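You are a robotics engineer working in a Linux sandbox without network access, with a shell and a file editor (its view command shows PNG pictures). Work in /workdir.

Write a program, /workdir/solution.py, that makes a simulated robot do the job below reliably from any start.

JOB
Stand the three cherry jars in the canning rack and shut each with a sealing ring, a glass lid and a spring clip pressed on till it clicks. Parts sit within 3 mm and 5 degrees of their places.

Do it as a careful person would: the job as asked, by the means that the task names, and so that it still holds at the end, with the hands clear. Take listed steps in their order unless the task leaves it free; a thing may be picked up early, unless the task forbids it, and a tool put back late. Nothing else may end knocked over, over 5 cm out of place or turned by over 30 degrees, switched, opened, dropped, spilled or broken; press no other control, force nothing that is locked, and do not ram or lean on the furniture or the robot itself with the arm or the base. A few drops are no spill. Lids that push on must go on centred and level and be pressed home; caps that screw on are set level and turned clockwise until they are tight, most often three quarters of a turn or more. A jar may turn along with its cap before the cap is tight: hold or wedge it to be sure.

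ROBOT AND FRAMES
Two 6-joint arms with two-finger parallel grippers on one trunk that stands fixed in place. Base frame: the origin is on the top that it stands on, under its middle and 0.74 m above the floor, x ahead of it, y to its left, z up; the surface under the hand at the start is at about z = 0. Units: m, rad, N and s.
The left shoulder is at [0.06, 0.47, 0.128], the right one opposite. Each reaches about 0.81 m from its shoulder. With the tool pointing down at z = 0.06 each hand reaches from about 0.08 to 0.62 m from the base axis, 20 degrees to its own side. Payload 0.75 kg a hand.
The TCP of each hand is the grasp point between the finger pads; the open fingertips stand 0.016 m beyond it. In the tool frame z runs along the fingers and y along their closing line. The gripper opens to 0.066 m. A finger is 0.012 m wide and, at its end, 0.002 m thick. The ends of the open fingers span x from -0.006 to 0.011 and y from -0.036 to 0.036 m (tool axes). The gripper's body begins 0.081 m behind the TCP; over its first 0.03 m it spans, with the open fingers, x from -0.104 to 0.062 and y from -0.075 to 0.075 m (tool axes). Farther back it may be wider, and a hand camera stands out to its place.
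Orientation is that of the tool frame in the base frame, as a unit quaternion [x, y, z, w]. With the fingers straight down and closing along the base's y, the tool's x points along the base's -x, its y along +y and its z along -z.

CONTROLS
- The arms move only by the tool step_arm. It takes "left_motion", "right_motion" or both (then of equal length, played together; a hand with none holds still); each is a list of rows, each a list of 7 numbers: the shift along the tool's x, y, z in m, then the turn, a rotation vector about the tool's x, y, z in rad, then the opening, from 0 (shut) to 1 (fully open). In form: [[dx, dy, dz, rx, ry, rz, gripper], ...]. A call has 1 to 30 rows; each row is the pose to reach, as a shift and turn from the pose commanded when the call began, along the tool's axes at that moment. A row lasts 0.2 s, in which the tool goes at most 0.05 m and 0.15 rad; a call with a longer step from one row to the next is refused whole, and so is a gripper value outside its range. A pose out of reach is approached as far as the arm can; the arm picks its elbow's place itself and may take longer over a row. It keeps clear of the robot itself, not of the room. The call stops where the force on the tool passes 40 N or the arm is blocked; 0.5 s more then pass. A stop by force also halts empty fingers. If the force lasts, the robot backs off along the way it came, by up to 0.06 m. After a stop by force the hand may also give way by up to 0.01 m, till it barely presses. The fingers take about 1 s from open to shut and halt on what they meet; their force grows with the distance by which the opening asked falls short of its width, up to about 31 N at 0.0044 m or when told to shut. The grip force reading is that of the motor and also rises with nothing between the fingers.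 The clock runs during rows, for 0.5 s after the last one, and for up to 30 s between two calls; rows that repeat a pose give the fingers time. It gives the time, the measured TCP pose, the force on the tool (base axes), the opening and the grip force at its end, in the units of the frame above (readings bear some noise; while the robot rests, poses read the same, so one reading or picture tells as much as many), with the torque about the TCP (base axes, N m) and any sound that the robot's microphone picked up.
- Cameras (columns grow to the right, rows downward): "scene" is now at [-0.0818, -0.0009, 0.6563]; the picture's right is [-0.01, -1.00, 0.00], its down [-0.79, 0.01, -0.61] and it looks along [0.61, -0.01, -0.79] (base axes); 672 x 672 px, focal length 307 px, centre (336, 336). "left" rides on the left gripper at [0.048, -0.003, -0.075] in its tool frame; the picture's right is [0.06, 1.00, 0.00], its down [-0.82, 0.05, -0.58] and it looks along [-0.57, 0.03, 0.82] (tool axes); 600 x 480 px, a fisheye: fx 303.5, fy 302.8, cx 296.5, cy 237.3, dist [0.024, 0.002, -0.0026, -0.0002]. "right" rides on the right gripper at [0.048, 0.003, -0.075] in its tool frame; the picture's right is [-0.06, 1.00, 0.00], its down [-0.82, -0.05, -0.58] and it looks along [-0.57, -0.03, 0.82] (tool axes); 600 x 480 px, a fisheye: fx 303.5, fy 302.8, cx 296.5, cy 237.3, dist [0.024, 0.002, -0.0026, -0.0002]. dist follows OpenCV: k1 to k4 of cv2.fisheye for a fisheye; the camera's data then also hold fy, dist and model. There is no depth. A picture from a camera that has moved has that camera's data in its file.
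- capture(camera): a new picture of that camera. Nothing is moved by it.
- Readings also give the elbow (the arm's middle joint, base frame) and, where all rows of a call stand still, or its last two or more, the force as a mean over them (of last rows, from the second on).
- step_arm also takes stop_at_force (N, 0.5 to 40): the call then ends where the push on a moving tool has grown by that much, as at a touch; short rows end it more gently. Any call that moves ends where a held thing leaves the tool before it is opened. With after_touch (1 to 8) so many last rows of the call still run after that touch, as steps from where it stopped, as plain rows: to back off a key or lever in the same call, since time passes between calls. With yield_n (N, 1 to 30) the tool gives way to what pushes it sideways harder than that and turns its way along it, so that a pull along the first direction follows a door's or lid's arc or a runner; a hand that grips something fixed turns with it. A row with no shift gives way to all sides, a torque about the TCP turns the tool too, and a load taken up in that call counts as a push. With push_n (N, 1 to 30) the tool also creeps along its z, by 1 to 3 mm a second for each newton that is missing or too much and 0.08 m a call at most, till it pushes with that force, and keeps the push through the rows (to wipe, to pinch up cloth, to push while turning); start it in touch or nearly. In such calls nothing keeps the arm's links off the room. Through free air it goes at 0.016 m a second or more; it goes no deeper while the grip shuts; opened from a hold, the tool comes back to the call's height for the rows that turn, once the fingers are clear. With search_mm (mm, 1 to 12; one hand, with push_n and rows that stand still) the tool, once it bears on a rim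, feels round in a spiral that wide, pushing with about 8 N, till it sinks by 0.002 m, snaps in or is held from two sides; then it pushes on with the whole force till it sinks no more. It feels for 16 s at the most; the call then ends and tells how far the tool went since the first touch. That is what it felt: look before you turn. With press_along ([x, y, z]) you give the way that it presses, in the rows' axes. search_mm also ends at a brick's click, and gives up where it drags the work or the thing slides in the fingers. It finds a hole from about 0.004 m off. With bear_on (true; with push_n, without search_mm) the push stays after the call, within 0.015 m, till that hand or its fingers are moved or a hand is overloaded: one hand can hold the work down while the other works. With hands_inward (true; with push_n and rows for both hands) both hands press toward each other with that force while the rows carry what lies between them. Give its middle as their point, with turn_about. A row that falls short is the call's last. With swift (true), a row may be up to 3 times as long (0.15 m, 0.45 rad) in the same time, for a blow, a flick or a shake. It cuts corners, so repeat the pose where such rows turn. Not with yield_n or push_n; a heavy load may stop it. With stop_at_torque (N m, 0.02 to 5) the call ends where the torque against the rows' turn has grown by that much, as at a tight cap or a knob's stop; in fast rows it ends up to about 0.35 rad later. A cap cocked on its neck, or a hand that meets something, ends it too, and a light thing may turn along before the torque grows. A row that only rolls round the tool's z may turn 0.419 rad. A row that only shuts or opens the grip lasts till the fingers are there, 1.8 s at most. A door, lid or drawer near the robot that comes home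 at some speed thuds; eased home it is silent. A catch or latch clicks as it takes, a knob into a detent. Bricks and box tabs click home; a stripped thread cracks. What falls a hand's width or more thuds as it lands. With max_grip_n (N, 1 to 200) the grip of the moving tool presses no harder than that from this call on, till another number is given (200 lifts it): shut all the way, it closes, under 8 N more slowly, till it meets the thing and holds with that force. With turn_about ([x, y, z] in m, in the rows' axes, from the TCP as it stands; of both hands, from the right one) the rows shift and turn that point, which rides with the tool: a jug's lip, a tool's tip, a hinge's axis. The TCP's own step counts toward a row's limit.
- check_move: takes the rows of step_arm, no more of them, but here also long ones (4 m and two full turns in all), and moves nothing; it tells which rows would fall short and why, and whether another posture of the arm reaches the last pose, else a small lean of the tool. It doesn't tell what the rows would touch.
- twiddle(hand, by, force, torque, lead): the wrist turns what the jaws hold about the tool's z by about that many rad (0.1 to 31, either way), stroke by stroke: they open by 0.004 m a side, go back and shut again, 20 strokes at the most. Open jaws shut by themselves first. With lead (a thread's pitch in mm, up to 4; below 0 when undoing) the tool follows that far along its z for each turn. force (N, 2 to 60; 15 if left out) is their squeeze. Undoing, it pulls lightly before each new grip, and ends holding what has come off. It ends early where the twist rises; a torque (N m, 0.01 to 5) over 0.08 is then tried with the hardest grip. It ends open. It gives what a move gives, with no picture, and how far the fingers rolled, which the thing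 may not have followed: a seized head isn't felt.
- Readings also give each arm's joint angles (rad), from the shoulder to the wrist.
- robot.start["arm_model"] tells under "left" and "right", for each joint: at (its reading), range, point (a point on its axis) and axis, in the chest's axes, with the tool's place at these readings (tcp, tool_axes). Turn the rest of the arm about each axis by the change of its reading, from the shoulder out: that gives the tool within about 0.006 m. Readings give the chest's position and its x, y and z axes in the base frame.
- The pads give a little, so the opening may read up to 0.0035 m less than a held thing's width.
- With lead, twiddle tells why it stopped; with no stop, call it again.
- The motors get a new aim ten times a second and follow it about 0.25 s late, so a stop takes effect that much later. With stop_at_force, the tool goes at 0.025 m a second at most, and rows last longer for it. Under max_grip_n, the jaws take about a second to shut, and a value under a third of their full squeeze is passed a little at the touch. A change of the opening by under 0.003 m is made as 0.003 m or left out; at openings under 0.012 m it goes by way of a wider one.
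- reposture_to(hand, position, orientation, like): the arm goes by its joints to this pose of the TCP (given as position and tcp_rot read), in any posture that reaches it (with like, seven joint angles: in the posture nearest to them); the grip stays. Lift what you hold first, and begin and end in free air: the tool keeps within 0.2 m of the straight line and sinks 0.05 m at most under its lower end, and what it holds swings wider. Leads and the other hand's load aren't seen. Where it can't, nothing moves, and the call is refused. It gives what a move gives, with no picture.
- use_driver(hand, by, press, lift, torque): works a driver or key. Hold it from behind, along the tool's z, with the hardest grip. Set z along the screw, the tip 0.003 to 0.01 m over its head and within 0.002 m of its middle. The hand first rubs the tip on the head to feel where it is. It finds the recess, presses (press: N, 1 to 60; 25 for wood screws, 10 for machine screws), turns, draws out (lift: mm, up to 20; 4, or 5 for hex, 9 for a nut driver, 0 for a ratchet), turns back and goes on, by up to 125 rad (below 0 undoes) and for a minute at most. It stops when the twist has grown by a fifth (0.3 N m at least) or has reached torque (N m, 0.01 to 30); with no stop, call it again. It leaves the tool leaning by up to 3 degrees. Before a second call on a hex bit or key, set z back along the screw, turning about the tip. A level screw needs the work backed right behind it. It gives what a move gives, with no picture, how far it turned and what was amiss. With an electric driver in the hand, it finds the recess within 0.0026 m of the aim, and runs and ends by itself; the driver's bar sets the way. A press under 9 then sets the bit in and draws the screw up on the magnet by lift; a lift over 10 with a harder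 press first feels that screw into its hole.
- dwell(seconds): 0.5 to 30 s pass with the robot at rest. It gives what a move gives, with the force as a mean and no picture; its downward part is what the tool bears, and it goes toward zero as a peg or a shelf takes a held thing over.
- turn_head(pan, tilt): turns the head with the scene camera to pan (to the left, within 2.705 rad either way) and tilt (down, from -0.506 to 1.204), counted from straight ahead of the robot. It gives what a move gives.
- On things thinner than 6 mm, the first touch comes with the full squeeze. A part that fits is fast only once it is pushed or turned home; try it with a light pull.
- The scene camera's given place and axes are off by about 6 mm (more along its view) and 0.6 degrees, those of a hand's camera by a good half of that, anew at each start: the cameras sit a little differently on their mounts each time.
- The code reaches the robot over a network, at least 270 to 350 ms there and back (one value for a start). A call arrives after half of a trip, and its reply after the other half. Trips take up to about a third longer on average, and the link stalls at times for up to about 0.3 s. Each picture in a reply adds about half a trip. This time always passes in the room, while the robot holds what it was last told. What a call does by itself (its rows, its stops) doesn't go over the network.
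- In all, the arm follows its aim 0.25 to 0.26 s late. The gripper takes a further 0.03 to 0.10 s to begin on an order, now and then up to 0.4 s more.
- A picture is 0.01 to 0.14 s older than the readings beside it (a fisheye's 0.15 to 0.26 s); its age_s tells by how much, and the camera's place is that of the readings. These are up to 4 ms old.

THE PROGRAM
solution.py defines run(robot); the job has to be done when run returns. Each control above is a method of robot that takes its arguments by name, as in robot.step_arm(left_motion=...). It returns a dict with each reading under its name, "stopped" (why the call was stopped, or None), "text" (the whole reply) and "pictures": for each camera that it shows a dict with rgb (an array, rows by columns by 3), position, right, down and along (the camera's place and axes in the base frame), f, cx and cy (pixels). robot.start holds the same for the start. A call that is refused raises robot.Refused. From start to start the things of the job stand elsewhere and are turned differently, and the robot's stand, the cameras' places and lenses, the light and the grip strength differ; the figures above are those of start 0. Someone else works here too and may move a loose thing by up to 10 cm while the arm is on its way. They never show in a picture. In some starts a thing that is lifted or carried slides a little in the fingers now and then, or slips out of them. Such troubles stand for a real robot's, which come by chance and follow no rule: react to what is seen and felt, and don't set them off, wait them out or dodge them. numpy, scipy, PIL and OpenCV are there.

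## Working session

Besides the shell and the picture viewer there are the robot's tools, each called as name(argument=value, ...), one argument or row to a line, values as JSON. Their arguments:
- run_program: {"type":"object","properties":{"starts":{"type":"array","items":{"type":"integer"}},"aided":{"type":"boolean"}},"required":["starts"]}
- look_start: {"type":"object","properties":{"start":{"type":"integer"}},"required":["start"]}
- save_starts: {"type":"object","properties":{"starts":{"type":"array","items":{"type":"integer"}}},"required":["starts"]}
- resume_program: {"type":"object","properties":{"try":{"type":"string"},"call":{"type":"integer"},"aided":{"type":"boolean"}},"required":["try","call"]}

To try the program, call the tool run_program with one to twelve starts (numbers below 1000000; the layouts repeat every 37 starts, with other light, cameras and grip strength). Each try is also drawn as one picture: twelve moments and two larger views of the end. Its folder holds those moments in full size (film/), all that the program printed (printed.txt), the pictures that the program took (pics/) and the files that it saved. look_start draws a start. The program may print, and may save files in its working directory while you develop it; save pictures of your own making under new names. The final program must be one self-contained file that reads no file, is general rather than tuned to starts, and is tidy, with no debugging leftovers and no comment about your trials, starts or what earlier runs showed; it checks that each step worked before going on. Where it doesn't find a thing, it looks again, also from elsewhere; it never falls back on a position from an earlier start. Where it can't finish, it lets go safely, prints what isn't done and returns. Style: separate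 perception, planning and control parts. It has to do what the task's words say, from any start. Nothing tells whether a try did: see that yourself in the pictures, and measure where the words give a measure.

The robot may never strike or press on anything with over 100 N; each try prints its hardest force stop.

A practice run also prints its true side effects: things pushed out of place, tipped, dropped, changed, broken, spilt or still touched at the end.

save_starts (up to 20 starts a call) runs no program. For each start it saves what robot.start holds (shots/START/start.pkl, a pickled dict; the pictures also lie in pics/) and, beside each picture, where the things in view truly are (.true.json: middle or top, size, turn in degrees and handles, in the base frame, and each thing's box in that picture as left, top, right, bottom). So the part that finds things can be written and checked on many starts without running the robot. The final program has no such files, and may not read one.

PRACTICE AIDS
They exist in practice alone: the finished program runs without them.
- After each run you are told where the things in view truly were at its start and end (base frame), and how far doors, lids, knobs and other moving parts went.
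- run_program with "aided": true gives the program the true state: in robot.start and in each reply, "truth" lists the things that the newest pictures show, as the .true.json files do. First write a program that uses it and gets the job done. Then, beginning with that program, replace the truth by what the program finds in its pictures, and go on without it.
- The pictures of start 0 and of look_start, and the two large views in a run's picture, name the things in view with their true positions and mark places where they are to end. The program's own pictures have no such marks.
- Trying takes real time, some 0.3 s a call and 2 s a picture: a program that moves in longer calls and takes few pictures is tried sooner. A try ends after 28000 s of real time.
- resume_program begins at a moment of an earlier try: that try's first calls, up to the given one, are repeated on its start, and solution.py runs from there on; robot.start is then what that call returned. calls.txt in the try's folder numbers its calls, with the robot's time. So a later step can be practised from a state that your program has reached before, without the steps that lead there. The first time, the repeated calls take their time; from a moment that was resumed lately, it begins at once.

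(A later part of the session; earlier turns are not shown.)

```bash
cd /workdir; cat dev/src/40_finding* dev/src/45_fallen*
```

```text
# Things are found by their colours and by the directions of their edges.

def tints(rgb):
    """Red against green, blue against green, and green, all as logarithms."""
    red, green, blue = np.moveaxis(np.log(rgb + 8), -1, 0)
    return red - green, blue - green, green


def ramp(value, none, full):
    return np.clip((value - none) / (full - none), 0, 1)


def colour(red=(-9, 9), blue=(-9, 9), green=(0, 9)):
    """A test of how well colours lie within these ranges of tint."""
    def test(rgb):
        return np.prod([ramp(tint, low - soft, low + soft) * ramp(tint, high + soft, high - soft)
                        for tint, (low, high), soft in zip(tints(rgb), (red, blue, green), (0.04, 0.04, 0.2))], 0)
    return test


def levelled(cosine, sine):
    """A field of doubled angles whose length is near one on clear lines and near zero elsewhere."""
    strength = np.hypot(cosine, sine)
    floor = 8 * np.median(strength[strength > 0]) + 1e-9 if strength.any() else 1.0
    return np.dstack([cosine, sine]) / (cv2.dilate(strength, np.ones((3, 3), np.uint8)) + floor)[..., None]


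def edges(rgb):
    smooth = np.atleast_3d(cv2.GaussianBlur(rgb, (0, 0), 0.8))
    dy, dx = np.gradient(smooth, axis=(0, 1))
    return levelled((dx * dx - dy * dy).sum(2), 2 * (dx * dy).sum(2))


def orange_edges(rgb):
    return edges(rgb[..., 0] - rgb[..., 1])


def bright_lines(rgb):
    dy, dx = np.gradient(cv2.GaussianBlur(np.sqrt(rgb @ np.float32([0.2, 0.1, 0.7])), (0, 0), 0.8))
    (dxy, dxx), dyy = np.gradient(dx), np.gradient(dy, axis=0)
    cosine, sine = (dyy - dxx) / 2, -dxy
    bend = np.hypot(cosine, sine)
    crest = np.maximum(bend - (dxx + dyy) / 2 - 0.3 * np.hypot(dx, dy), 0) ** 2 / (bend + 1e-9)
    return levelled(cosine * crest, sine * crest)


def agreement(field, across):
    """How well a field says that there is a line square to these unit vectors."""
    x, y = across[..., 0], across[..., 1]
    return field[..., 0] * (x * x - y * y) + field[..., 1] * 2 * x * y


def variety(agreements, across):
    """Near one where the lines that are found run all ways, and nil where they run alike, as on any straight edge."""
    weights, doubled = np.maximum(agreements, 1e-3) ** 2, (across[..., 0] + 1j * across[..., 1]) ** 2
    return np.sqrt(np.maximum(0, 1 - np.abs((weights * doubled).sum(-1) / weights.sum(-1)) ** 2))


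def circle(radius, height, facing=0, centre=(0.0, 0.0, 0.0), count=36):
    """Marks on an edge, each a point, a direction and the side from which alone it shows."""
    out = spokes(count)
    return np.stack([centre + radius * out + height * Z, np.cross(Z, out), facing * out], 1)


def polyline(corners, spacing, facing=(0.0, 0.0, 0.0)):
    marks = []
    for start, end in zip(np.array(corners), np.array(corners[1:])):
        count = max(1, round(norm(end - start) / spacing))
        marks += [(start + (k + 0.5) / count * (end - start), unit(end - start), facing) for k in range(count)]
    return np.array(marks)


def rectangle(half, height, spacing, centre=(0.0, 0.0, 0.0)):
    signs = [(1, 1, 1), (-1, 1, 1), (-1, -1, 1), (1, -1, 1), (1, 1, 1)]
    return polyline(np.multiply(signs, (*half, height)) + centre, spacing)


def rounds(height, *radii):
    return np.concatenate([circle(radius, height, count=18)[:, 0] for radius in radii])


def frames(half, height, *margins):
    return np.concatenate([rectangle(np.add(half, margin), height, 0.02)[:, 0] for margin in margins])


@dataclass
class Look:
    """What a thing looks like, how it usually rests, and how far it may be from resting so."""
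    lines: callable
    marks: np.ndarray
    paint: callable = None
    inside: np.ndarray = None
    outside: np.ndarray = None
    rest: np.ndarray = None
    yaws: np.ndarray = (0.0,)
    rise: float = 0.0
    tilt: float = 0.0
    spin: float = 0.15
    painted: float = 1.0  # how much its colour tells
    outline: bool = False  # whether it is round, and marked as it shows from the side of its x


def board_look(half, more_marks, yaws):
    return Look(edges, np.concatenate([rectangle(half, BOARD_TOP, 0.012)] + more_marks),
                colour(red=(0.1, 0.6), blue=(-9, -0.12)),
                frames(half, BOARD_TOP, -0.01, -0.03), frames(half, BOARD_TOP, 0.012, 0.025),
                pose(), rad(np.arange(0, yaws, 5)))


RED = colour(red=(0.42, 9), blue=(-0.24, 9))
ORANGE = colour(red=(0.55, 9), blue=(-9, -0.22))
TAB = [(RING_OUTER, TAB_HALF, 0.002), (TAB_END, TAB_HALF, 0.002),
       (TAB_END, -TAB_HALF, 0.002), (RING_OUTER, -TAB_HALF, 0.002)]
LEAFLET_FACE = np.array([(0, 1, 0), (0, -1, 0), (1, -1, 1), (1, 1, 1), (0, 1, 0)]) * (
    LEAFLET_DEPTH, LEAFLET_HALF, LEAFLET_HEIGHT)
LOOKS = {
    "rack": Look(edges, np.concatenate([circle(RACK_RADIUS, PLATE_TOP, -1, count=60)]
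                                       + [circle(0.031, CUP_TOP - PLATE_TOP, 0, cup) for cup in CUPS]),
                 colour(red=(-0.07, 0.13), blue=(-0.14, 0.06), green=(4.0, 9)),
                 rounds(PLATE_TOP, 0.03, 0.09, 0.105), rounds(PLATE_TOP, 0.13, 0.14),
                 pose(), rad(np.arange(0, 120, 5))),
    "ring board": board_look(RING_BOARD, [circle(0.022, PEG_SEAT + 0.002, 0, peg, 12) for peg in PEGS], 360),
    "clip board": board_look(CLIP_BOARD, [rectangle(BLOCK_HALF, BLOCK_TOP, 0.012, k * BLOCK_PITCH * X)
                                          for k in (-1, 0, 1)], 180),
    "pot": Look(edges, np.r_[circle(POT_RADIUS, POT_HEIGHT, count=72), circle(POT_RADIUS, 0.003, 1, count=72)],
                colour(red=(-9, -0.06), blue=(0.02, 9)), rounds(0.0, 0.06, 0.11), None, pose(), spin=0.0),
    "leaflet": Look(edges, polyline(LEAFLET_FACE, 0.015), colour(red=(-0.04, 0.15), green=(4.6, 9)),
                    polyline(LEAFLET_FACE[:2] + (0.015, 0, 0.02), 0.015)[:, 0],
                    polyline(LEAFLET_FACE[[3, 0, 1, 2]] * (0.6, 1.25, 0) - 0.02 * X, 0.015)[:, 0],
                    pose(), rad(np.arange(-45, 46, 3))),
    "jar": Look(edges, np.r_[circle(0.0203, JAR_HEIGHT), circle(0.0274, 0.0647), circle(0.0278, JAR_FLANGE)],
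                RED, np.r_[rounds(0.066, 0.014), rounds(0.04, 0.012), rounds(0.015, 0.012)],
                rounds(0.066, 0.04), pose()),
    "ring": Look(orange_edges, np.r_[circle(RING_OUTER, 0.0, 1), circle(RING_OUTER, RING_HEIGHT, -1),
                                     circle(RING_INNER, RING_HEIGHT, 1), circle(RING_INNER, 0.001, -1),
                                     polyline(TAB, 0.0015)],
                 ORANGE, np.r_[rounds(0.002, 0.026), [(0.034, y, 0.002) for y in (-0.002, 0, 0, 0.002)]],
                 rounds(0.002, 0.017), pose(0.012 * Z), rad(np.arange(0, 360, 20)), 0.012, 0.12),
    "lid": Look(edges, np.r_[circle(0.0277, 0.0175), circle(0.022, 0.0185), circle(0.0278, 0.0085, 1)],
                colour(red=(-9, 0.1), green=(3.7, 9)), rounds(0.018, 0.025), None,
                pose(0.004 * Z), (0.0,), 0.006, 0.25),
    "clip": Look(bright_lines, np.concatenate([polyline(CLIP_LINE + side * CLIP_HALF * Y, 0.0025, side * Y)
                                               for side in (-1, 1)]),
                 rest=pose(0.012 * Z, turn(0, np.pi / 2)), yaws=rad(np.arange(0, 360, 10)), rise=0.006, tilt=0.25),
}
# The same parts as they look from any side.
WHOLE_LOOKS = {
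    "jar": Look(edges, np.concatenate([LOOKS["jar"].marks, circle(0.0274, 0.0095, 1), circle(0.027, 0.002, 1)] + [
        polyline([(0.004, y, 0.011), (0.004, y, 0.061)], 0.0025) for y in (-0.027, 0.027)]),
        RED, np.r_[rounds(0.055, 0.012), rounds(0.04, 0.012), rounds(0.02, 0.012)],
        rise=0.003, tilt=0.1, painted=0.5, outline=True),
    "ring": LOOKS["ring"],
    "lid": Look(edges, np.r_[LOOKS["lid"].marks[:72], circle(0.0278, 0.0095), circle(0.017, 0.0005, count=18)],
                LOOKS["lid"].paint, LOOKS["lid"].inside, rise=0.003, tilt=0.1, painted=0.3),
    "clip": Look(edges, np.concatenate(
        [polyline(CLIP_LINE + side * CLIP_HALF * Y, 0.0025) for side in (-1, 1)]
        + [polyline([(x, -CLIP_HALF, z), (x, CLIP_HALF, z)], 0.0025)
           for x, z in ((-0.03, 0.0012), (-0.008, 0.014), (0.008, 0.014), (0.03, 0.0012))]), rise=0.003, tilt=0.1),
}


LIES = {"jar": [turn(0, 0), turn(0, np.pi / 2)], "ring": [turn(0, 0)], "lid": [turn(0, 0), turn(0, np.pi)],
        "clip": [turn(0, 0), turn(0, np.pi / 2), turn(0, np.pi)]}


def at_rest(thing):
    """Whether a thing is about the usual way up."""
    usual = thing.frame[2, :3] @ LOOKS[thing.kind].rest[2, :3]
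    return (abs(usual) if thing.kind == "clip" else usual) > np.cos(rad(20))


def look_of(thing):
    return LOOKS[thing.kind] if at_rest(thing) else WHOLE_LOOKS[thing.kind]


def middle(thing):
    """The middle of what shows of a thing."""
    return apply(thing.frame, look_of(thing).marks[:, 0].mean(0))


def field_of(view, feature):
    """A feature of a view's picture, which is nil where the view is not clear."""
    if feature not in view.fields:
        view.fields[feature] = (np.atleast_3d(feature(view.rgb)) * view.clear[..., None]).squeeze()
    return view.fields[feature]


def scan(look, rest, view, plan, count):
    """The places on a plan that most resemble a thing at rest, as (score, frame)."""
    marks = np.c_[apply(rest, look.marks[:, 0]), look.marks[:, 1] @ rest[:3, :3].T]
    marks = marks[(look.marks[:, 2] @ rest[2, :3] > -0.5) & (np.abs(marks[:, 5]) < 0.1)]
    patches = [(apply(rest, points), sign * 0.5 / len(points))
               for points, sign in ((look.inside, 1), (look.outside, -1)) if points is not None]
    points = np.concatenate([marks[:, :3]] + [patch for patch, _ in patches])
    shares = np.concatenate([np.zeros(len(marks))] + [np.full(len(patch), share) for patch, share in patches])
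    tiers = ndimage.label(np.bincount(np.rint(points[:, 2] / 0.004).astype(int)))[0][
        np.rint(points[:, 2] / 0.004).astype(int)]
    size = int(np.hypot(*points[:, :2].T).max() / plan.step) + 2
    rows, columns = plan.xy.shape[:2]
    wider = Plan(plan.low - size * plan.step, plan.xy[-1, -1] + (size + 0.5) * plan.step, plan.step)
    scores = np.zeros((len(look.yaws), rows, columns), np.float32)
    for tier in np.unique(tiers):
        chosen = tiers == tier
        pixels = view.project(wider.points(points[chosen, 2].mean()))
        rgb, clear = sample(view.rgb, pixels), sample(view.clear, pixels)
        layers = np.dstack([look.lines(rgb), look.paint(rgb) if look.paint else clear]).astype(np.float32)
        layers = cv2.GaussianBlur(layers * cv2.erode(clear, None)[..., None], (0, 0), 1.0)
        for score, yaw in zip(scores, look.yaws):
            doubled = 2 * (bearing(marks[:, 3:].T) + yaw + np.pi / 2)
            directions = 1.5 * heading(doubled)[:, :2] / len(marks)
            weights = np.c_[np.pad(directions, ((0, len(points) - len(marks)), (0, 0))), shares]
            cells = np.rint(points @ turn(2, yaw).T / plan.step).astype(int)[chosen] + size
            kernel = np.zeros((2 * size + 1, 2 * size + 1, 3), np.float32)
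            np.add.at(kernel, (cells[:, 1], cells[:, 0]), weights[chosen])
            for k in np.flatnonzero(kernel.any((0, 1))):
                score += cv2.filter2D(layers[..., k], -1, kernel[..., k])[size:-size, size:-size]
    found = []
    for x, y, score in plan.peaks(scores.max(0), 0.012, 0.05)[:count]:
        column, row = np.rint((np.array([x, y]) - plan.low) / plan.step).astype(int)
        found.append((score, flat_pose(x, y, 0.0, look.yaws[scores[:, row, column].argmax()]) @ rest))
    return found


def as_marked(look, frames, eye):
    """The same poses of a thing, a round one being turned about its axis to face the eye."""
    if not look.outline:
        return frames
    local = ((eye - frames[..., :3, 3])[..., None, :] @ frames[..., :3, :3])[..., 0, :]
    return frames @ pose(0 * local, turn(2, bearing(local.T)))


def shown_marks(look, frame, view):
    """Marks that face a view: points, pixels, unit vectors across them, and pixels per metre of shift."""
    frame = as_marked(look, frame, view.eye)
    points = apply(frame, look.marks[:, 0])
    along, facing = (look.marks[:, k] @ frame[:3, :3].T for k in (1, 2))
    towards = (facing * (view.eye - points)).sum(1)
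    shown = towards >= min(0.0, np.median(towards))
    points, along = points[shown], along[shown]
    pixels = view.project(points + 1e-4 * np.r_[[0 * X], np.eye(3)][:, None])
    flow = (pixels[1:] - pixels[0]) / 1e-4
    across = unit(np.einsum("knp,nk->np", flow, along)[:, ::-1] * (1, -1))
    return points, pixels[0], across, np.einsum("knp,np->nk", flow, across)


def fit(look, seed, views, spread, reach, pivot):
    """Draw a thing's marks onto the lines that the views show within reach of them.

    It may shift along and turn about the axes of pivot, by about the six numbers of spread.
    """
    state, frame = np.zeros(6), seed
    for width in np.geomspace(reach, 0.0003, 12):
        stiffness, pull = np.eye(6), -state
        for view in views:
            points, pixels, across, gains = shown_marks(look, frame, view)
            sigma = max(0.9, width * np.median(norm(gains, axis=1)))
            offsets = np.linspace(-2.2, 2.2, 2 * int(3 * sigma) + 3) * sigma
            field = sample(field_of(view, look.lines), pixels[:, None] + offsets[:, None] * across[:, None])
            votes = np.maximum(agreement(field, across[:, None]), 0) ** 3 * np.exp(-(offsets / sigma) ** 2 / 2)
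            total = votes.sum(1) + 1e-9
            trust = total / (total + 0.15) * 30 / len(look.marks) / sigma ** 2
            slope = np.c_[gains @ pivot[:3, :3], np.cross(points - pivot[:3, 3], gains) @ pivot[:3, :3]] * spread
            stiffness = stiffness + (slope.T * trust) @ slope
            pull = pull + (slope.T * trust) @ (1.3 * votes @ offsets / total)
        state = state + np.linalg.solve(stiffness, pull)
        frame = pivot @ small_pose(state * spread) @ inv(pivot) @ seed
    return frame


def likeness(look, frame, view):
    """How well a view shows a thing at this place, and what share of it the view takes in."""
    _, pixels, across, _ = shown_marks(look, frame, view)
    seen = sample(view.clear, pixels[None]).sum()
    field = sample(field_of(view, look.lines), pixels[:, None] + np.array([[-0.5], [0.5]]) * across[:, None])
    agreements = agreement(field, across[:, None]).max(1)
    score = agreements.sum() / (seen + 5) * (variety(agreements, across) if look.tilt else 1.0)
    if look.paint:
        inside = view.project(apply(frame, look.inside))[None]
        clear = sample(view.clear, inside)
        score *= ramp((look.paint(sample(view.rgb, inside)) * clear).sum() / (clear.sum() + 0.1), 0.04, 0.3)
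    return score, seen / len(pixels)


def rating(look, frame, views):
    scores, shares = np.transpose([likeness(look, frame, view) for view in views])
    return float(scores @ shares / (shares.sum() + 0.05))


def blind_to(view, pixels):
    """A view in which the lines at and beside the marked pixels don't count."""
    view = copy.copy(view)
    view.clear, view.fields = view.clear * (1 - cv2.dilate(pixels.astype(np.uint8), np.ones((5, 5), np.uint8))), {}
    return view


def ring_state(ring, views):
    """Whether a ring is "bare", "veiled" by glass (dimmed, yet redder than its middle) or "gone"."""
    band, centre = (np.array([sample(view.rgb, view.project(apply(ring.frame, rounds(RING_HEIGHT, radius)))[None])
                              for view in views]) for radius in (0.0258, 0.012))
    if np.median(ORANGE(band).mean((1, 2))) > 0.28:
        return "bare"
    return "veiled" if np.median(tints(band)[0]) - np.median(tints(centre)[0]) > 0.08 else "gone"


def best_views(views, point, count):
    """The views that show a point best."""
    def price(view):
        patch = view.project(point + 0.02 * spokes(8))[None]
        return norm(view.eye - point) ** 2 / (view.eye[2] - point[2]) / (sample(view.clear, patch).mean() + 1e-3)
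    return [view for view in sorted(views, key=price)[:count] if 0 < price(view) < 2.5]


def place(thing, views, shift, tries=1):
    """A thing put where it fits the views best, within about shift of where it is taken to be."""
    look = look_of(thing)
    spread = np.array([shift, shift, look.rise, look.tilt, look.tilt, look.spin])
    return best_fit(thing, look, views, spread, pose(middle(thing)), tries)


def best_fit(thing, look, views, spread, pivot, tries):
    draws = np.random.default_rng(0).normal(size=(tries, 6)) * spread * (np.arange(tries) > 0)[:, None]
    seeds = [pivot @ small_pose(draw) @ inv(pivot) @ thing.frame for draw in draws]
    options = [fit(look, seed, views, spread, 0.002 + spread[0] / 4, pivot) for seed in seeds]
    return max((Thing(thing.kind, frame, rating(look, frame, views)) for frame in options), key=by_score)


def by_score(thing):
    return thing.score


def place_held(thing, views, tool):
    """A thing between the fingers, which can have slid along them or swung about their closing line."""
    look = LOOKS["clip"] if thing.kind == "clip" and at_rest(thing) else WHOLE_LOOKS[thing.kind]
    return best_fit(thing, look, views, np.array([0.002, 0.0004, 0.002, 0.01, 0.06, 0.02]), tool @ pose(TIP), 9)


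def place_under_ring(jar, view):
    """A jar that shows past a ring held over it."""
    return place(jar, [blind_to(view, cv2.dilate(ORANGE(view.rgb).astype(np.float32), None) > 0.5)], 0.001, 3)


def find(kind, views, plans, count):
    """Things of a kind that show in the views, each view being searched over its plan; best first."""
    look, seeds, found = LOOKS[kind], [], []
    rests = [shifted(look.rest, rise * Z) for rise in {-look.rise * 0.7, look.rise * 0.7}]
    hints = sorted((hint for view, plan in zip(views, plans) for rest in rests
                    for hint in scan(look, rest, view, plan, count + 2)), key=lambda hint: -hint[0])
    for _, seed in hints:
        if len(seeds) < 4 * count + 2 and all(norm((seed - other)[:2, 3]) > 0.008 for other in seeds):
            seeds.append(seed)
            good = best_views(views, seed[:3, 3], 3)
            found += [place(Thing(kind, seed), good, plans[0].step * 2, 5 if look.tilt else 2)] if good else []
    return distinct(found)


def distinct(found):
    """The best of the things found at each place, best first."""
    things = []
    for thing in sorted(found, key=by_score, reverse=True):
        if all(norm(middle(thing) - middle(other)) > 0.03 for other in things):
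            things.append(thing)
    return things


# A thing that has fallen can lie anyhow, so its pose is bred from random guesses.

class Ground:
    """The distance to the table and to the known things on it, over a plan."""

    STEP = 0.005

    def __init__(self, world, plan, without):
        self.low = np.r_[plan.low - 0.06, -0.02]
        lines = map(np.arange, self.low, np.r_[plan.xy[-1, -1] + 0.06, 0.2], [self.STEP] * 3)
        points = np.stack(np.meshgrid(*lines, indexing="ij"), -1)
        centre, reach = points.mean((0, 1, 2)), norm(points[-1, -1, -1] - self.low) / 2
        self.distances = points[..., 2]
        for shape in world.shapes(without):
            if shape.distance(centre) < reach:
                self.distances = np.minimum(self.distances, shape.distance(points))
        for hollow in world.hollows():
            self.distances = np.maximum(self.distances, -hollow.distance(points))

    def gaps(self, kind, frames):
        """How far a thing at each of these poses floats (or, below zero, sinks in)."""
        cells = (spread_out(frames, np.r_[HULLS[kind], [HULLS[kind].mean(0)]]) - self.low) / self.STEP
        return ndimage.map_coordinates(self.distances, np.moveaxis(cells, -1, 0), order=1, mode="nearest").min(-1)

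    def doubt(self, kind, frames):
        """A price for floating, for sinking in, and for standing higher on end than a thing tends to."""
        hull = HULLS[kind] - HULLS[kind].mean(0)
        stature, usual = (-(axes[:, 2, :3] @ hull.T).min(1) for axes in (frames, np.array(LIES[kind])))
        return (0.15 * ramp(np.abs(self.gaps(kind, frames)), 0.002, 0.014)
                + 0.1 * ramp(stature - usual.max(), 0.004, 0.014))


def spread_out(frames, points):
    """The same points in each of many frames."""
    return points @ frames[:, :3, :3].transpose(0, 2, 1) + frames[:, None, :3, 3]


def resemblance(look, frames, view, blur):
    """A quick and tolerant measure of how well a view shows a thing at each of many poses."""
    marks, frames = look.marks[np.linspace(0, len(look.marks) - 1, 40).astype(int)], as_marked(look, frames, view.eye)
    sigma = max(1.0, blur * view.focal[0] / np.median(norm(frames[:, :3, 3] - view.eye, axis=1)))
    field = cv2.GaussianBlur(field_of(view, look.lines), (0, 0), sigma) * sigma
    field /= np.maximum(1.0, norm(field, axis=2, keepdims=True))
    pixels, ahead = (view.project(spread_out(frames, marks[:, 0] + step * marks[:, 1])) for step in (0.0, 0.001))
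    along = unit(ahead - pixels)
    agreements = -agreement(sample(field, pixels), along)
    scores = agreements.mean(1) * variety(agreements, along)
    if look.paint:
        paint = cv2.GaussianBlur(field_of(view, look.paint), (0, 0), sigma / 2)
        scores += look.painted * sample(paint, view.project(spread_out(frames, look.inside))).mean(1)
    return scores


def random_poses(kind, plan, count, ground, random):
    """Poses in which a thing touches the ground: half of them turned anyhow, half as it tends to lie."""
    lies = np.array(LIES[kind])[random.integers(len(LIES[kind]), size=count // 2)]
    axes = np.r_[turn(2, random.uniform(0, 2 * np.pi, len(lies))) @ lies,
                 Rotation.from_quat(random.normal(size=(len(lies), 4))).as_matrix()]
    places = random.uniform(np.r_[plan.low, 0.0], np.r_[plan.xy[-1, -1], 0.13], (len(axes), 3))
    frames = pose(places - axes @ HULLS[kind].mean(0), axes)
    for _ in range(4):
        frames[:, 2, 3] -= ground.gaps(kind, frames)
    return frames


def fittest(frames, scores, centre, count):
    """The best poses, but only some from each neighbourhood and only two that are alike."""
    order, taken, chosen = np.argsort(-scores)[:40 * count], Counter(), []
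    cells = np.rint(spread_out(frames[order], centre[None])[:, 0] / 0.025)
    for k, cell, axis in zip(order, map(tuple, cells), map(tuple, np.rint(2 * frames[order, :3, 2]))):
        if taken[cell] < count / 8 and taken[cell, axis] < 2 + count / 60 and len(chosen) < count:
            taken.update([cell, (cell, axis)])
            chosen.append(k)
    return frames[chosen]


def unexplained(view, known):
    """A view in which lines and colours count for little where known things account for them."""
    view, marked = copy.copy(view), np.zeros(view.clear.shape, np.float32)
    for thing in known:
        marks = look_of(thing).marks
        dashes = apply(thing.frame, marks[:, None, 0] + marks[:, None, 1] * [[-0.003], [0.003]])
        if norm(thing.position - view.eye) < 0.6:
            cv2.polylines(marked, np.rint(view.project(dashes)).astype(np.int32), False, 1.0, 3)
    weight = 1 - 0.8 * marked[..., None]
    view.fields = {feature: field_of(view, feature) * weight for feature in (edges, orange_edges)}
    return view


def find_fallen(kind, views, plan, world, without=None):
    """Things of a kind that lie anyhow on a plan, among or upon the known things; best first."""
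    look, centre, ground = WHOLE_LOOKS[kind], HULLS[kind].mean(0), Ground(world, plan, without)
    known = world.things(without) + [Thing(*item) for item in world.furniture.items()]
    views = [unexplained(view, known) for view in views]
    random = np.random.default_rng(len(views))

    def merit(frames, blur):
        return np.concatenate([
            np.mean([resemblance(look, part, view, blur) for view in views], 0) - ground.doubt(kind, part)
            for part in np.array_split(frames, len(frames) // 20000 + 1)])

    frames = random_poses(kind, plan, 60000, ground, random)
    frames = fittest(frames, merit(frames, 0.004), centre, 300)
    for blur, count in np.geomspace((0.004, 240), (0.0012, 40), 8):
        steps = random.normal(size=(30, len(frames), 6)) * (1, 1, 1, 45, 45, 45) * blur
        steps *= random.lognormal(-0.4, 0.8, (30, len(frames), 1))
        steps[0] = 0.0
        steps = steps.reshape(-1, 6)
        moves = pose(centre) @ pose(steps[:, :3], Rotation.from_rotvec(steps[:, 3:]).as_matrix()) @ pose(-centre)
        brood = frames @ moves.reshape(30, -1, 4, 4)
        scores = merit(brood.reshape(-1, 4, 4), blur).reshape(30, -1)
        frames = fittest(brood[scores.argmax(0), np.arange(len(frames))], scores.max(0), centre, int(count))
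    found = []
    for frame in frames:
        thing = best_fit(Thing(kind, frame), look, views, np.array([0.003] * 3 + [0.15] * 3), frame @ pose(centre), 1)
        thing.score -= ground.doubt(kind, thing.frame[None])[0]
        if kind == "ring" and thing.frame[2, 2] < 0:
            thing.frame = thing.frame @ pose(RING_HEIGHT * Z, turn(0, np.pi))
        found.append(thing)
    return distinct(found)
```

```bash
cd /workdir; cat dev/src/55_handling*
```

```text
HULLS = {"jar": drum_points(JAR_RADIUS, 0.0, JAR_HEIGHT),
         "ring": np.r_[drum_points(RING_OUTER, 0.0, RING_HEIGHT), [TAB_END * X]],
         "lid": np.r_[drum_points(LID_RADIUS, LID_PLUG, LID_HEIGHT), 0.017 * spokes(12)],
         "clip": np.r_[CLIP_LINE - CLIP_HALF * Y, CLIP_LINE + CLIP_HALF * Y]}
SYMMETRY = {"jar": 24, "ring": 1, "lid": 24, "clip": 2}


def about_z(count):
    return np.array([flat_pose(0, 0, 0, angle) for angle in np.arange(count) * 2 * np.pi / count])


def thing_shapes(thing):
    """A part as an obstacle."""
    frame = thing.frame
    if thing.kind == "jar":
        return [Drum(frame, JAR_RADIUS, 0.0, JAR_FLANGE), Drum(frame, 0.0224, 0.0, JAR_HEIGHT)]
    if thing.kind == "lid":
        return [Drum(frame, LID_RADIUS, 0.0, LID_HEIGHT)]
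    if thing.kind == "ring":
        return [Drum(frame, RING_OUTER, 0.0, RING_HEIGHT),
                Box(frame @ pose((0.033, 0.0, 0.0015)), (0.005, TAB_HALF, 0.0015))]
    return [Box(frame @ pose((x, 0.0, z)), (width, CLIP_HALF, height)) for x, z, width, height in (
        (0.0, 0.007, 0.012, 0.007), (0.0, 0.0, 0.03, 0.002),
        (0.031, -0.013, 0.003, 0.014), (-0.031, -0.013, 0.003, 0.014))]


def furniture_shapes(name, frame):
    """The rack, a board, the pot or the leaflet as an obstacle."""
    if name == "rack":
        return ([Drum(frame, RACK_RADIUS, 0.0, PLATE_TOP)]
                + [Drum(frame @ pose(cup), CUP_RADIUS, 0.0, CUP_TOP - PLATE_TOP) for cup in CUPS]
                + [Box(frame @ flat_pose(*HANDLE_OUT * heading(angle), angle), (0.005, HANDLE_HALF, HANDLE_TOP))
                   for angle in HANDLES])
    if name == "ring board":
        return [Box(frame, (*RING_BOARD, BOARD_TOP))] + [
            Drum(frame @ pose(peg), radius, 0.0, top)
            for peg in PEGS for radius, top in ((0.028, 0.019), (0.021, 0.022))]
    if name == "clip board":
        return [Box(frame, (*CLIP_BOARD, BOARD_TOP))] + [
            Box(frame @ pose(k * BLOCK_PITCH * X), (*BLOCK_HALF, BLOCK_TOP)) for k in (-1, 0, 1)]
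    if name == "pot":
        return [Drum(frame, POT_RADIUS, 0.0, POT_HEIGHT), Box(frame @ pose(0.135 * Z), (0.05, POT_HANDLES, 0.025))]
    slope, length = np.arctan2(LEAFLET_HEIGHT, LEAFLET_DEPTH), np.hypot(LEAFLET_HEIGHT, LEAFLET_DEPTH)
    face = frame @ pose(rotation=turn(1, -slope))
    return [Box(face @ pose((length / 2, 0.0, -0.05)), (length / 2, LEAFLET_HALF, 0.055))]


class World:
    """What is known of the table: furniture, loose things, and the parts that stand in the rack."""

    def __init__(self):
        self.furniture = {}
        self.loose = []
        self.missing = None  # a thing that has to be sought, at the place where it was last
        self.stacks = [{} for _ in CUPS]

    @property
    def rack(self):
        return self.furniture["rack"]

    def part(self, kind, cup):
        return Thing(kind, self.rack @ self.stacks[cup][kind])

    def seat(self, kind, cup):
        """Where a part belongs: over the foot of the jar that stands in that cup."""
        foot = CUPS[cup].copy()
        if kind != "jar":
            foot[:2] = apply(self.stacks[cup]["jar"], JAR_FLANGE * Z)[:2]
        return self.rack @ pose(foot + SEATS[kind] * Z)

    def cups_awaiting(self, kind):
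        return [cup for cup, stack in enumerate(self.stacks) if len(stack) == list(SEATS).index(kind)]

    def on_rack(self, point, margin=0.03):
        return norm((point - self.rack[:3, 3])[:2]) < RACK_RADIUS + margin

    def lodged(self):
        """The small parts that lie down on the rack, among the jars."""
        return [thing for thing in self.loose
                if thing.kind != "jar" and self.on_rack(middle(thing), 0.0) and middle(thing)[2] < 0.07]

    def unstack(self, cup):
        """The part on top in a cup, which no longer counts as being in its place."""
        thing = self.part(list(self.stacks[cup])[-1], cup)
        del self.stacks[cup][thing.kind]
        return thing

    def seats_near(self, thing, reach):
        """The cups that await a thing's kind and whose seat for it lies within reach, seen from above."""
        return [cup for cup in self.cups_awaiting(thing.kind) if thing.position[2] > SEATS[thing.kind]
                and norm((self.seat(thing.kind, cup)[:3, 3] - thing.position)[:2]) < reach]

    def ring_under(self, thing):
        """The seated ring that a lid lies squarely on, or None."""
        return next((self.part("ring", cup) for cup in self.seats_near(thing, 0.003) if thing.kind == "lid"), None)

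    def things(self, without=None):
        parts = [self.part(kind, cup) for cup, stack in enumerate(self.stacks) for kind in stack]
        return [thing for thing in self.loose + parts if thing is not without]

    def shapes(self, without=None):
        return ([shape for item in self.furniture.items() for shape in furniture_shapes(*item)]
                + [shape for thing in self.things(without) for shape in thing_shapes(thing)])

    def hollows(self):
        """The empty cups and the mouths of the open jars in the rack."""
        return [Drum(self.seat("ring", cup), 0.021, -0.015, 0.02) if stack
                else Drum(self.seat("jar", cup), 0.03, 0.0, 0.04)
                for cup, stack in enumerate(self.stacks) if "lid" not in stack]


@dataclass(eq=False)
class Grasp:
    """A way to hold a thing, given in the thing's frame.

    The open hand is centred at entry from its place; opening is set before, width is read while holding.
    """
    tool: np.ndarray
    entry: np.ndarray
    opening: float
    width: float
    force: float
    cost: float = 0.0
    seats: bool = False  # whether the thing can be put on its seat this way


LEANS = rad([0, 12, -12, 22, -22, 31, -31, 39, -39, 46])
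# The surroundings of a round thing that stands on its edge, with its x upwards and its axis along -y.
ON_EDGE = pose(rotation=np.array([-Y, -Z, X]).T)


def head_on(tool, depth, *fingers):
    """A grasp for a thing that has fallen, which is entered along the fingers."""
    return Grasp(tool, -depth * tool[:3, 2], *fingers, cost=0.6)


def jar_grasps():
    """Across its body."""
    fingers = FULL_OPENING, 0.054, 200
    return ([Grasp(pinch_pose(0.055 * Z, 0.0, lean), 0.035 * Z, *fingers, seats=True) for lean in LEANS]
            + [head_on(pinch_pose(0.048 * Z, 0.0, lean) @ pose(0.006 * Z), 0.054, *fingers)
               for lean in rad([42, -42, 50, -50, 70, -70, 90, -90, 115, -115])])


def lid_grasps():
    """Across its rim, from above or, if it has fallen, from any side; or by its faces if it stands on edge."""
    fingers = FULL_OPENING, 0.0547, 18
    return ([Grasp(pinch_pose(0.011 * Z, 0.0, lean), 0.014 * Z, *fingers, seats=True) for lean in LEANS]
            + [head_on(pinch_pose(0.014 * Z, 0.0, lean) @ pose(0.003 * Z), 0.034, *fingers)
               for lean in rad(np.outer((1, -1), (40, 65, 90, 115, 124, 132, 140, 160, 180)).ravel())]
            + [head_on(ON_EDGE @ pinch_pose((0.0, -0.0135, 0.019), roll, 0.0), 0.016, 0.036, 0.011, 18)
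               for roll in (0.0, np.pi)])


def tab_grasp(lean, depth):
    """By a ring's tab, the fingers' lowest corner that deep under the ring and their edge clear of it."""
    if lean >= 0:
        corner = RING_OUTER + (RING_HEIGHT + depth) * np.tan(lean + rad(14))
        tip = (corner + 0.006 * np.cos(lean), 0.0, 0.006 * np.sin(lean) - depth)
    else:
        tip = (RING_OUTER + 0.001 + 0.006 * np.cos(lean), 0.0, -depth)
    return Grasp(pinch_pose(tip, 0.0, lean), 0.011 * Z, 0.022, 0.0092, 18, 0.3 * abs(lean) + 0.5 * (depth < 0), True)


def ring_grasps():
    """By its tab; to shift it, also by its wall, or by its faces if it stands on edge."""
    by_wall, by_faces = (0.016, 0.005, 18), (0.016, 0.003, 18)
    grasps = [tab_grasp(lean, 0.0015) for lean in LEANS] + [tab_grasp(lean, -0.0005) for lean in LEANS if lean >= 0]
    for spin, roll in itertools.product(about_z(12)[1:], (0.0, np.pi)):
        grasps += [head_on(spin @ pinch_pose((0.0258, 0.0, height), roll + np.pi / 2, rad(lean)), 0.011, *by_wall)
                   for lean, height in ((0, 0.0003), (25, 0.0016), (-25, 0.0016))]
        grasps.append(head_on(spin @ ON_EDGE @ pinch_pose((0.0, -0.0015, 0.02), roll, 0.0), 0.014, *by_faces))
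    return grasps


def clip_grasps():
    """Across its width when it stands; by its hump to stand it up; by a leg to shift it."""
    across = 0.03, 0.0135, 18
    grasps = [Grasp(pinch_pose((0.0, 0.0, 0.004 + 0.004 * abs(lean)), 0.0, lean), 0.016 * Z, *across,
                    0.3 * abs(lean), True) for lean in LEANS[:7]]
    for roll, lean, cost in ((1, 45, 0.0), (1, 50, 0.05), (1, 41, 0.05), (1, 58, 0.3), (-1, 50, 0.1), (-1, 57, 0.3)):
        tool = pinch_pose((0.0, -0.001, 0.009), roll * rad(90), -roll * rad(lean))
        grasps.append(Grasp(tool, 0.016 * Y, 0.036, 0.022, 10, cost))
    lying = pose(rotation=turn(0, -np.pi / 2))
    for x, roll in itertools.product((-0.0294, 0.0294), (1, -1)):
        for lean, along, skew in [(0, 0.011, 0), (17, 0.011, 0), (-15, 0.0135, 0), (30, 0.01, 0), (40, 0.009, 0),
                                  (17, 0.011, 14), (17, 0.011, -14), (-20, 0.018, 14), (-20, 0.018, -14)]:
            tool = lying @ pinch_pose((x, along, -0.002), roll * rad(90) + rad(skew), -roll * rad(lean))
            wide = lean > 20 or skew != 0
            grasps.append(Grasp(tool, 0.016 * Y, 0.017 if wide else 0.013, 0.0045 if wide else 0.003, 200,
                                rad(0.4 * abs(lean) + 3 * abs(skew))))
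        for lean in (52, 70, 90):
            tool = lying @ pinch_pose((x, 0.012, 0.0), roll * rad(90), -roll * rad(lean))
            grasps.append(head_on(tool, 0.02, 0.018, 0.0045, 200))
        for lean in (60, 90, 120, 150, 180):
            tool = pinch_pose((x, 0.0, -0.013), np.pi * (roll < 0), -roll * np.sign(x) * rad(lean))
            grasps.append(head_on(tool @ pose(0.004 * Z), 0.024, *across))
    return grasps


@dataclass
class Rest:
    """How a thing can lie on the table: the turns worth trying, and the tilts from which it falls into it."""
    frame: np.ndarray
    yaws: np.ndarray
    tilts: tuple = ()


GRASPS = {"jar": jar_grasps(), "ring": ring_grasps(), "lid": lid_grasps(), "clip": clip_grasps()}
# From the first of its rests a thing can be taken to its seat, and from the second to the first.
RESTS = {"jar": [Rest(pose(), about_z(1), (8,)),
                 Rest(pose((-JAR_HEIGHT / 2, 0.0, JAR_RADIUS), turn(1, np.pi / 2)), about_z(12))],
         "ring": [Rest(pose(), about_z(12), (20, 35, 50))],
         "lid": [Rest(pose(), about_z(1), (20, 40, 55, 65, 72, 78)),
                 Rest(pose(LID_HEIGHT * Z, turn(0, np.pi)), about_z(1))],
         "clip": [Rest(pose(CLIP_STAND * Z), about_z(16)[:8]),
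                  Rest(pose((0.0, -0.006, CLIP_HALF), turn(0, np.pi / 2)), about_z(18), (20, 35, 50))]}
# How far above its place a thing is clear of it.
HEADROOM = {"jar": 0.035, "ring": 0.025, "lid": 0.025, "clip": 0.036}
APPROACH = 0.014  # how far above its entry the hand arrives
STAGING_COST, UNPACKING_COST = 0.7, 0.3
GRAZES = (0.0, 0.002, 0.004)  # how far the fingers may reach into the room that is kept round things


@dataclass
class Move:
    """Picking a thing up and putting it down with one arm."""
    cost: float = np.inf
    side: str = None
    grasp: Grasp = None
    source: np.ndarray = None
    goal: np.ndarray = None
    final: bool = False


class Handling:
    """Chooses arm and grasp, and a spot to set a thing down on where one move will not do."""

    def __init__(self, models, obstacles, kind, graze=0.0):
        self.models, self.obstacles, self.kind, self.graze = models, obstacles, kind, graze
        self.planners = {(side, opening): Planner(model, obstacles, opening) for side, model in models.items()
                         for opening in {grasp.opening for grasp in GRASPS[kind]}}
        self.ways = list(itertools.product(models, GRASPS[kind]))
        self.spins = about_z(SYMMETRY[kind])

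    def picks(self, thing, ways=None):
        """For each way (side, grasp) of picking a thing up: its cost, and the thing's pose as the grasp takes it."""
        frames, found = thing.frame @ self.spins, {}
        for side, grasp in self.ways if ways is None else ways:
            tools, entries = frames @ grasp.tool, frames[:, :3, :3] @ grasp.entry
            costs = np.where(unit(entries)[:, 2] > 0.5, 0.3 * (1 - unit(entries)[:, 2]), np.inf)
            for axes in thing.failed:
                costs += np.maximum(0, 0.6 - norm(to_rotvec(axes.T @ tools[:, :3, :3]), axis=1))
            cost, k = self.planners[side, grasp.opening].landing(tools, entries + APPROACH * Z, costs, self.graze)
            if k is not None:
                found[side, grasp] = (cost + grasp.cost / 2, frames[k])
        return found

    def landings(self, ways, frames, costs=0.0):
        """For each way that can bring the thing down at one of these poses: the least cost, and that pose."""
        found = {}
        for side, grasp in ways:
            cost, k = self.planners[side, grasp.opening].landing(frames @ grasp.tool, HEADROOM[self.kind] * Z, costs)
            if k is not None:
                found[side, grasp] = (cost + grasp.cost / 2, frames[k])
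        return found

    def seatings(self, goals, costs=0.0):
        return self.landings([way for way in self.ways if way[1].seats], goals, costs)

    def spots(self, count):
        """Free places on the table, roomy ones and those between the arms first."""
        points = Plan((0.1, -0.36), (0.47, 0.45), 0.02).points(0.0).reshape(-1, 3)
        room = np.min([shape.distance(points) for shape in self.obstacles], 0)
        merit = np.minimum(room, 0.09) - 0.12 * np.abs(points[:, 1])
        chosen = []
        for point in points[np.argsort(-merit)][room[np.argsort(-merit)] > 0.046]:
            if len(chosen) < count and all(norm(point - other) > 0.055 for other in chosen):
                chosen.append(point)
        return chosen

    def stages(self, rest):
        """Poses in which the thing can be set down on the way."""
        spots = self.spots(14 if self.kind == "clip" else 6)
        return np.array([pose(spot) @ yaw @ rest.frame for spot in spots for yaw in rest.yaws]).reshape(-1, 4, 4)

    def releases(self, stages, costs, tilts):
        """Poses for letting go so that the thing comes to lie at a stage, with their costs."""
        frames, extras = [stages], [costs]
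        for k, tilt in itertools.product(np.argsort(costs)[:6], rad(tilts)):
            tipped = np.array([pose(rotation=from_rotvec(tilt * way) @ stages[k, :3, :3]) for way in spokes(12)])
            tipped[:, :3, 3] = stages[k, :3, 3]
            tipped[:, 2, 3] = -(tipped[:, 2, :3] @ HULLS[self.kind].T).min(1)
            frames.append(tipped)
            extras.append(np.full(len(tipped), costs[k] + 1 + 2 * tilt))
        frames = np.concatenate(frames)[:, None] @ self.spins
        return frames.reshape(-1, 4, 4), np.repeat(np.concatenate(extras), len(self.spins))

    def clearings(self, thing):
        """How the arms can set a thing down on the table, ready to be taken to its seat."""
        stages = self.stages(RESTS[self.kind][0])
        return self.seatings(*self.releases(stages, norm(stages[:, :2, 3] - thing.position[:2], axis=1), ()))

    def plan(self, thing, seatings):
        """The first move of the cheapest way of bringing a thing to its seat."""
        picks, landings = self.picks(thing), seatings
        best = cheapest(picks, seatings)
        best.final = True
        for rest in RESTS[self.kind]:
            if least(picks) + STAGING_COST + least(landings) >= best.cost:
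                break
            stages = self.stages(rest)
            costs = np.array([cheapest(self.picks(Thing(self.kind, stage), landings), landings).cost
                              for stage in stages])
            costs += STAGING_COST + norm(stages[:, :2, 3] - thing.position[:2], axis=1)
            ways = picks if rest is RESTS[self.kind][-1] else self.ways
            landings = self.landings(ways, *self.releases(stages, costs, () if at_rest(thing) else rest.tilts))
            best = min(best, cheapest(picks, landings), key=lambda move: move.cost)
        return best


def least(options):
    return min((cost for cost, _ in options.values()), default=np.inf)


def cheapest(picks, landings):
    moves = [Move(picks[way][0] + landings[way][0], *way, picks[way][1], landings[way][1])
             for way in picks if way in landings]
    return min(moves, key=lambda move: move.cost, default=Move())


def tab_clash(tab, span):
    """A price for the angle between a ring's tab and a clip's span, which keeps the legs off the tab."""
    apart = np.abs(wrap(tab - span, np.pi))
    return np.where(apart < rad(40), np.inf, 0.1 * (np.pi / 2 - apart))


def plan_seatings(models, world, fixtures, kind, cup, without=None):
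    """How the arms can bring a part of this kind down on its seat."""
    goals, costs = world.seat(kind, cup) @ about_z(24), 0.0
    yaws = bearing(goals[:, :3, 0].T)
    if kind == "clip":
        costs = tab_clash(bearing(world.part("ring", cup).frame[:, 0]), yaws)
    if kind == "ring":
        lids = [Drum(world.seat("lid", k), LID_RADIUS, 0.0, LID_HEIGHT)
                for k, stack in enumerate(world.stacks) if stack]
        later = Handling(models, world.shapes(without) + fixtures + lids, "clip")
        ways = [way for way in later.ways if way[1].seats]
        clips = [min((cost + 0.3 * (side == "right")
                      for (side, _), (cost, _) in later.landings(ways, goal[None]).items()), default=9.0)
                 for goal in world.seat("clip", cup) @ about_z(24)]
        costs = np.min(tab_clash(yaws[:, None], yaws) + clips, 1) - min(clips)
    return Handling(models, world.shapes(without) + fixtures, kind).seatings(goals, costs)


def plan_room(models, world, fixtures, thing):
    """The cup to unpack next so that a hand gets at a thing among the jars, or None if none need be."""
    def price(cups):
        trial = copy.copy(world)
        trial.stacks = [{} if cup in cups else stack for cup, stack in enumerate(world.stacks)]
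        cost = least(Handling(models, trial.shapes(thing) + fixtures, thing.kind, GRAZES[-1]).picks(thing))
        for cup in cups:
            cost += least(Handling(models, trial.shapes() + fixtures, "jar").picks(world.part("jar", cup)))
        return cost + UNPACKING_COST * sum(len(world.stacks[cup]) for cup in cups)

    unclipped = [cup for cup, stack in enumerate(world.stacks) if stack and "clip" not in stack]
    choices = (cups for count in range(len(CUPS) + 1) for cups in itertools.combinations(unclipped, count))
    return min(min(choices, key=price), key=lambda cup: len(world.stacks[cup]), default=None)


def centred(hold, grasp):
    """A thing's pose in the tool frame once the closing fingers have drawn it to their middle."""
    nominal = inv(grasp.tool)
    return shifted(nominal, (apply(hold, apply(grasp.tool, TIP)) - TIP) * (1, 0, 1))


def plan_press(models, obstacles, part):
    """The arm and its tool pose for pressing on the middle of a lid or a clip with shut fingers."""
    top = apply(part.frame, (LID_HEIGHT if part.kind == "lid" else CLIP_HUMP) * Z)
    tools = np.array([
        pinch_pose(top + 0.006 * np.sin(abs(lean)) * Z + 0.005 * np.sign(lean) * heading(azimuth), azimuth, lean)
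        for lean in LEANS[:7] for azimuth in np.arange(24) * np.pi / 12])
    options = [(*Planner(model, obstacles, 0.0).landing(pose(0.006 * Z) @ tools, 0.03 * Z), side)
               for side, model in models.items()]
    _, k, side = min(options, key=lambda option: option[0])
    if k is None:
        raise Trouble(f"no hand can press on the {part.kind}")
    return side, tools[k]
```

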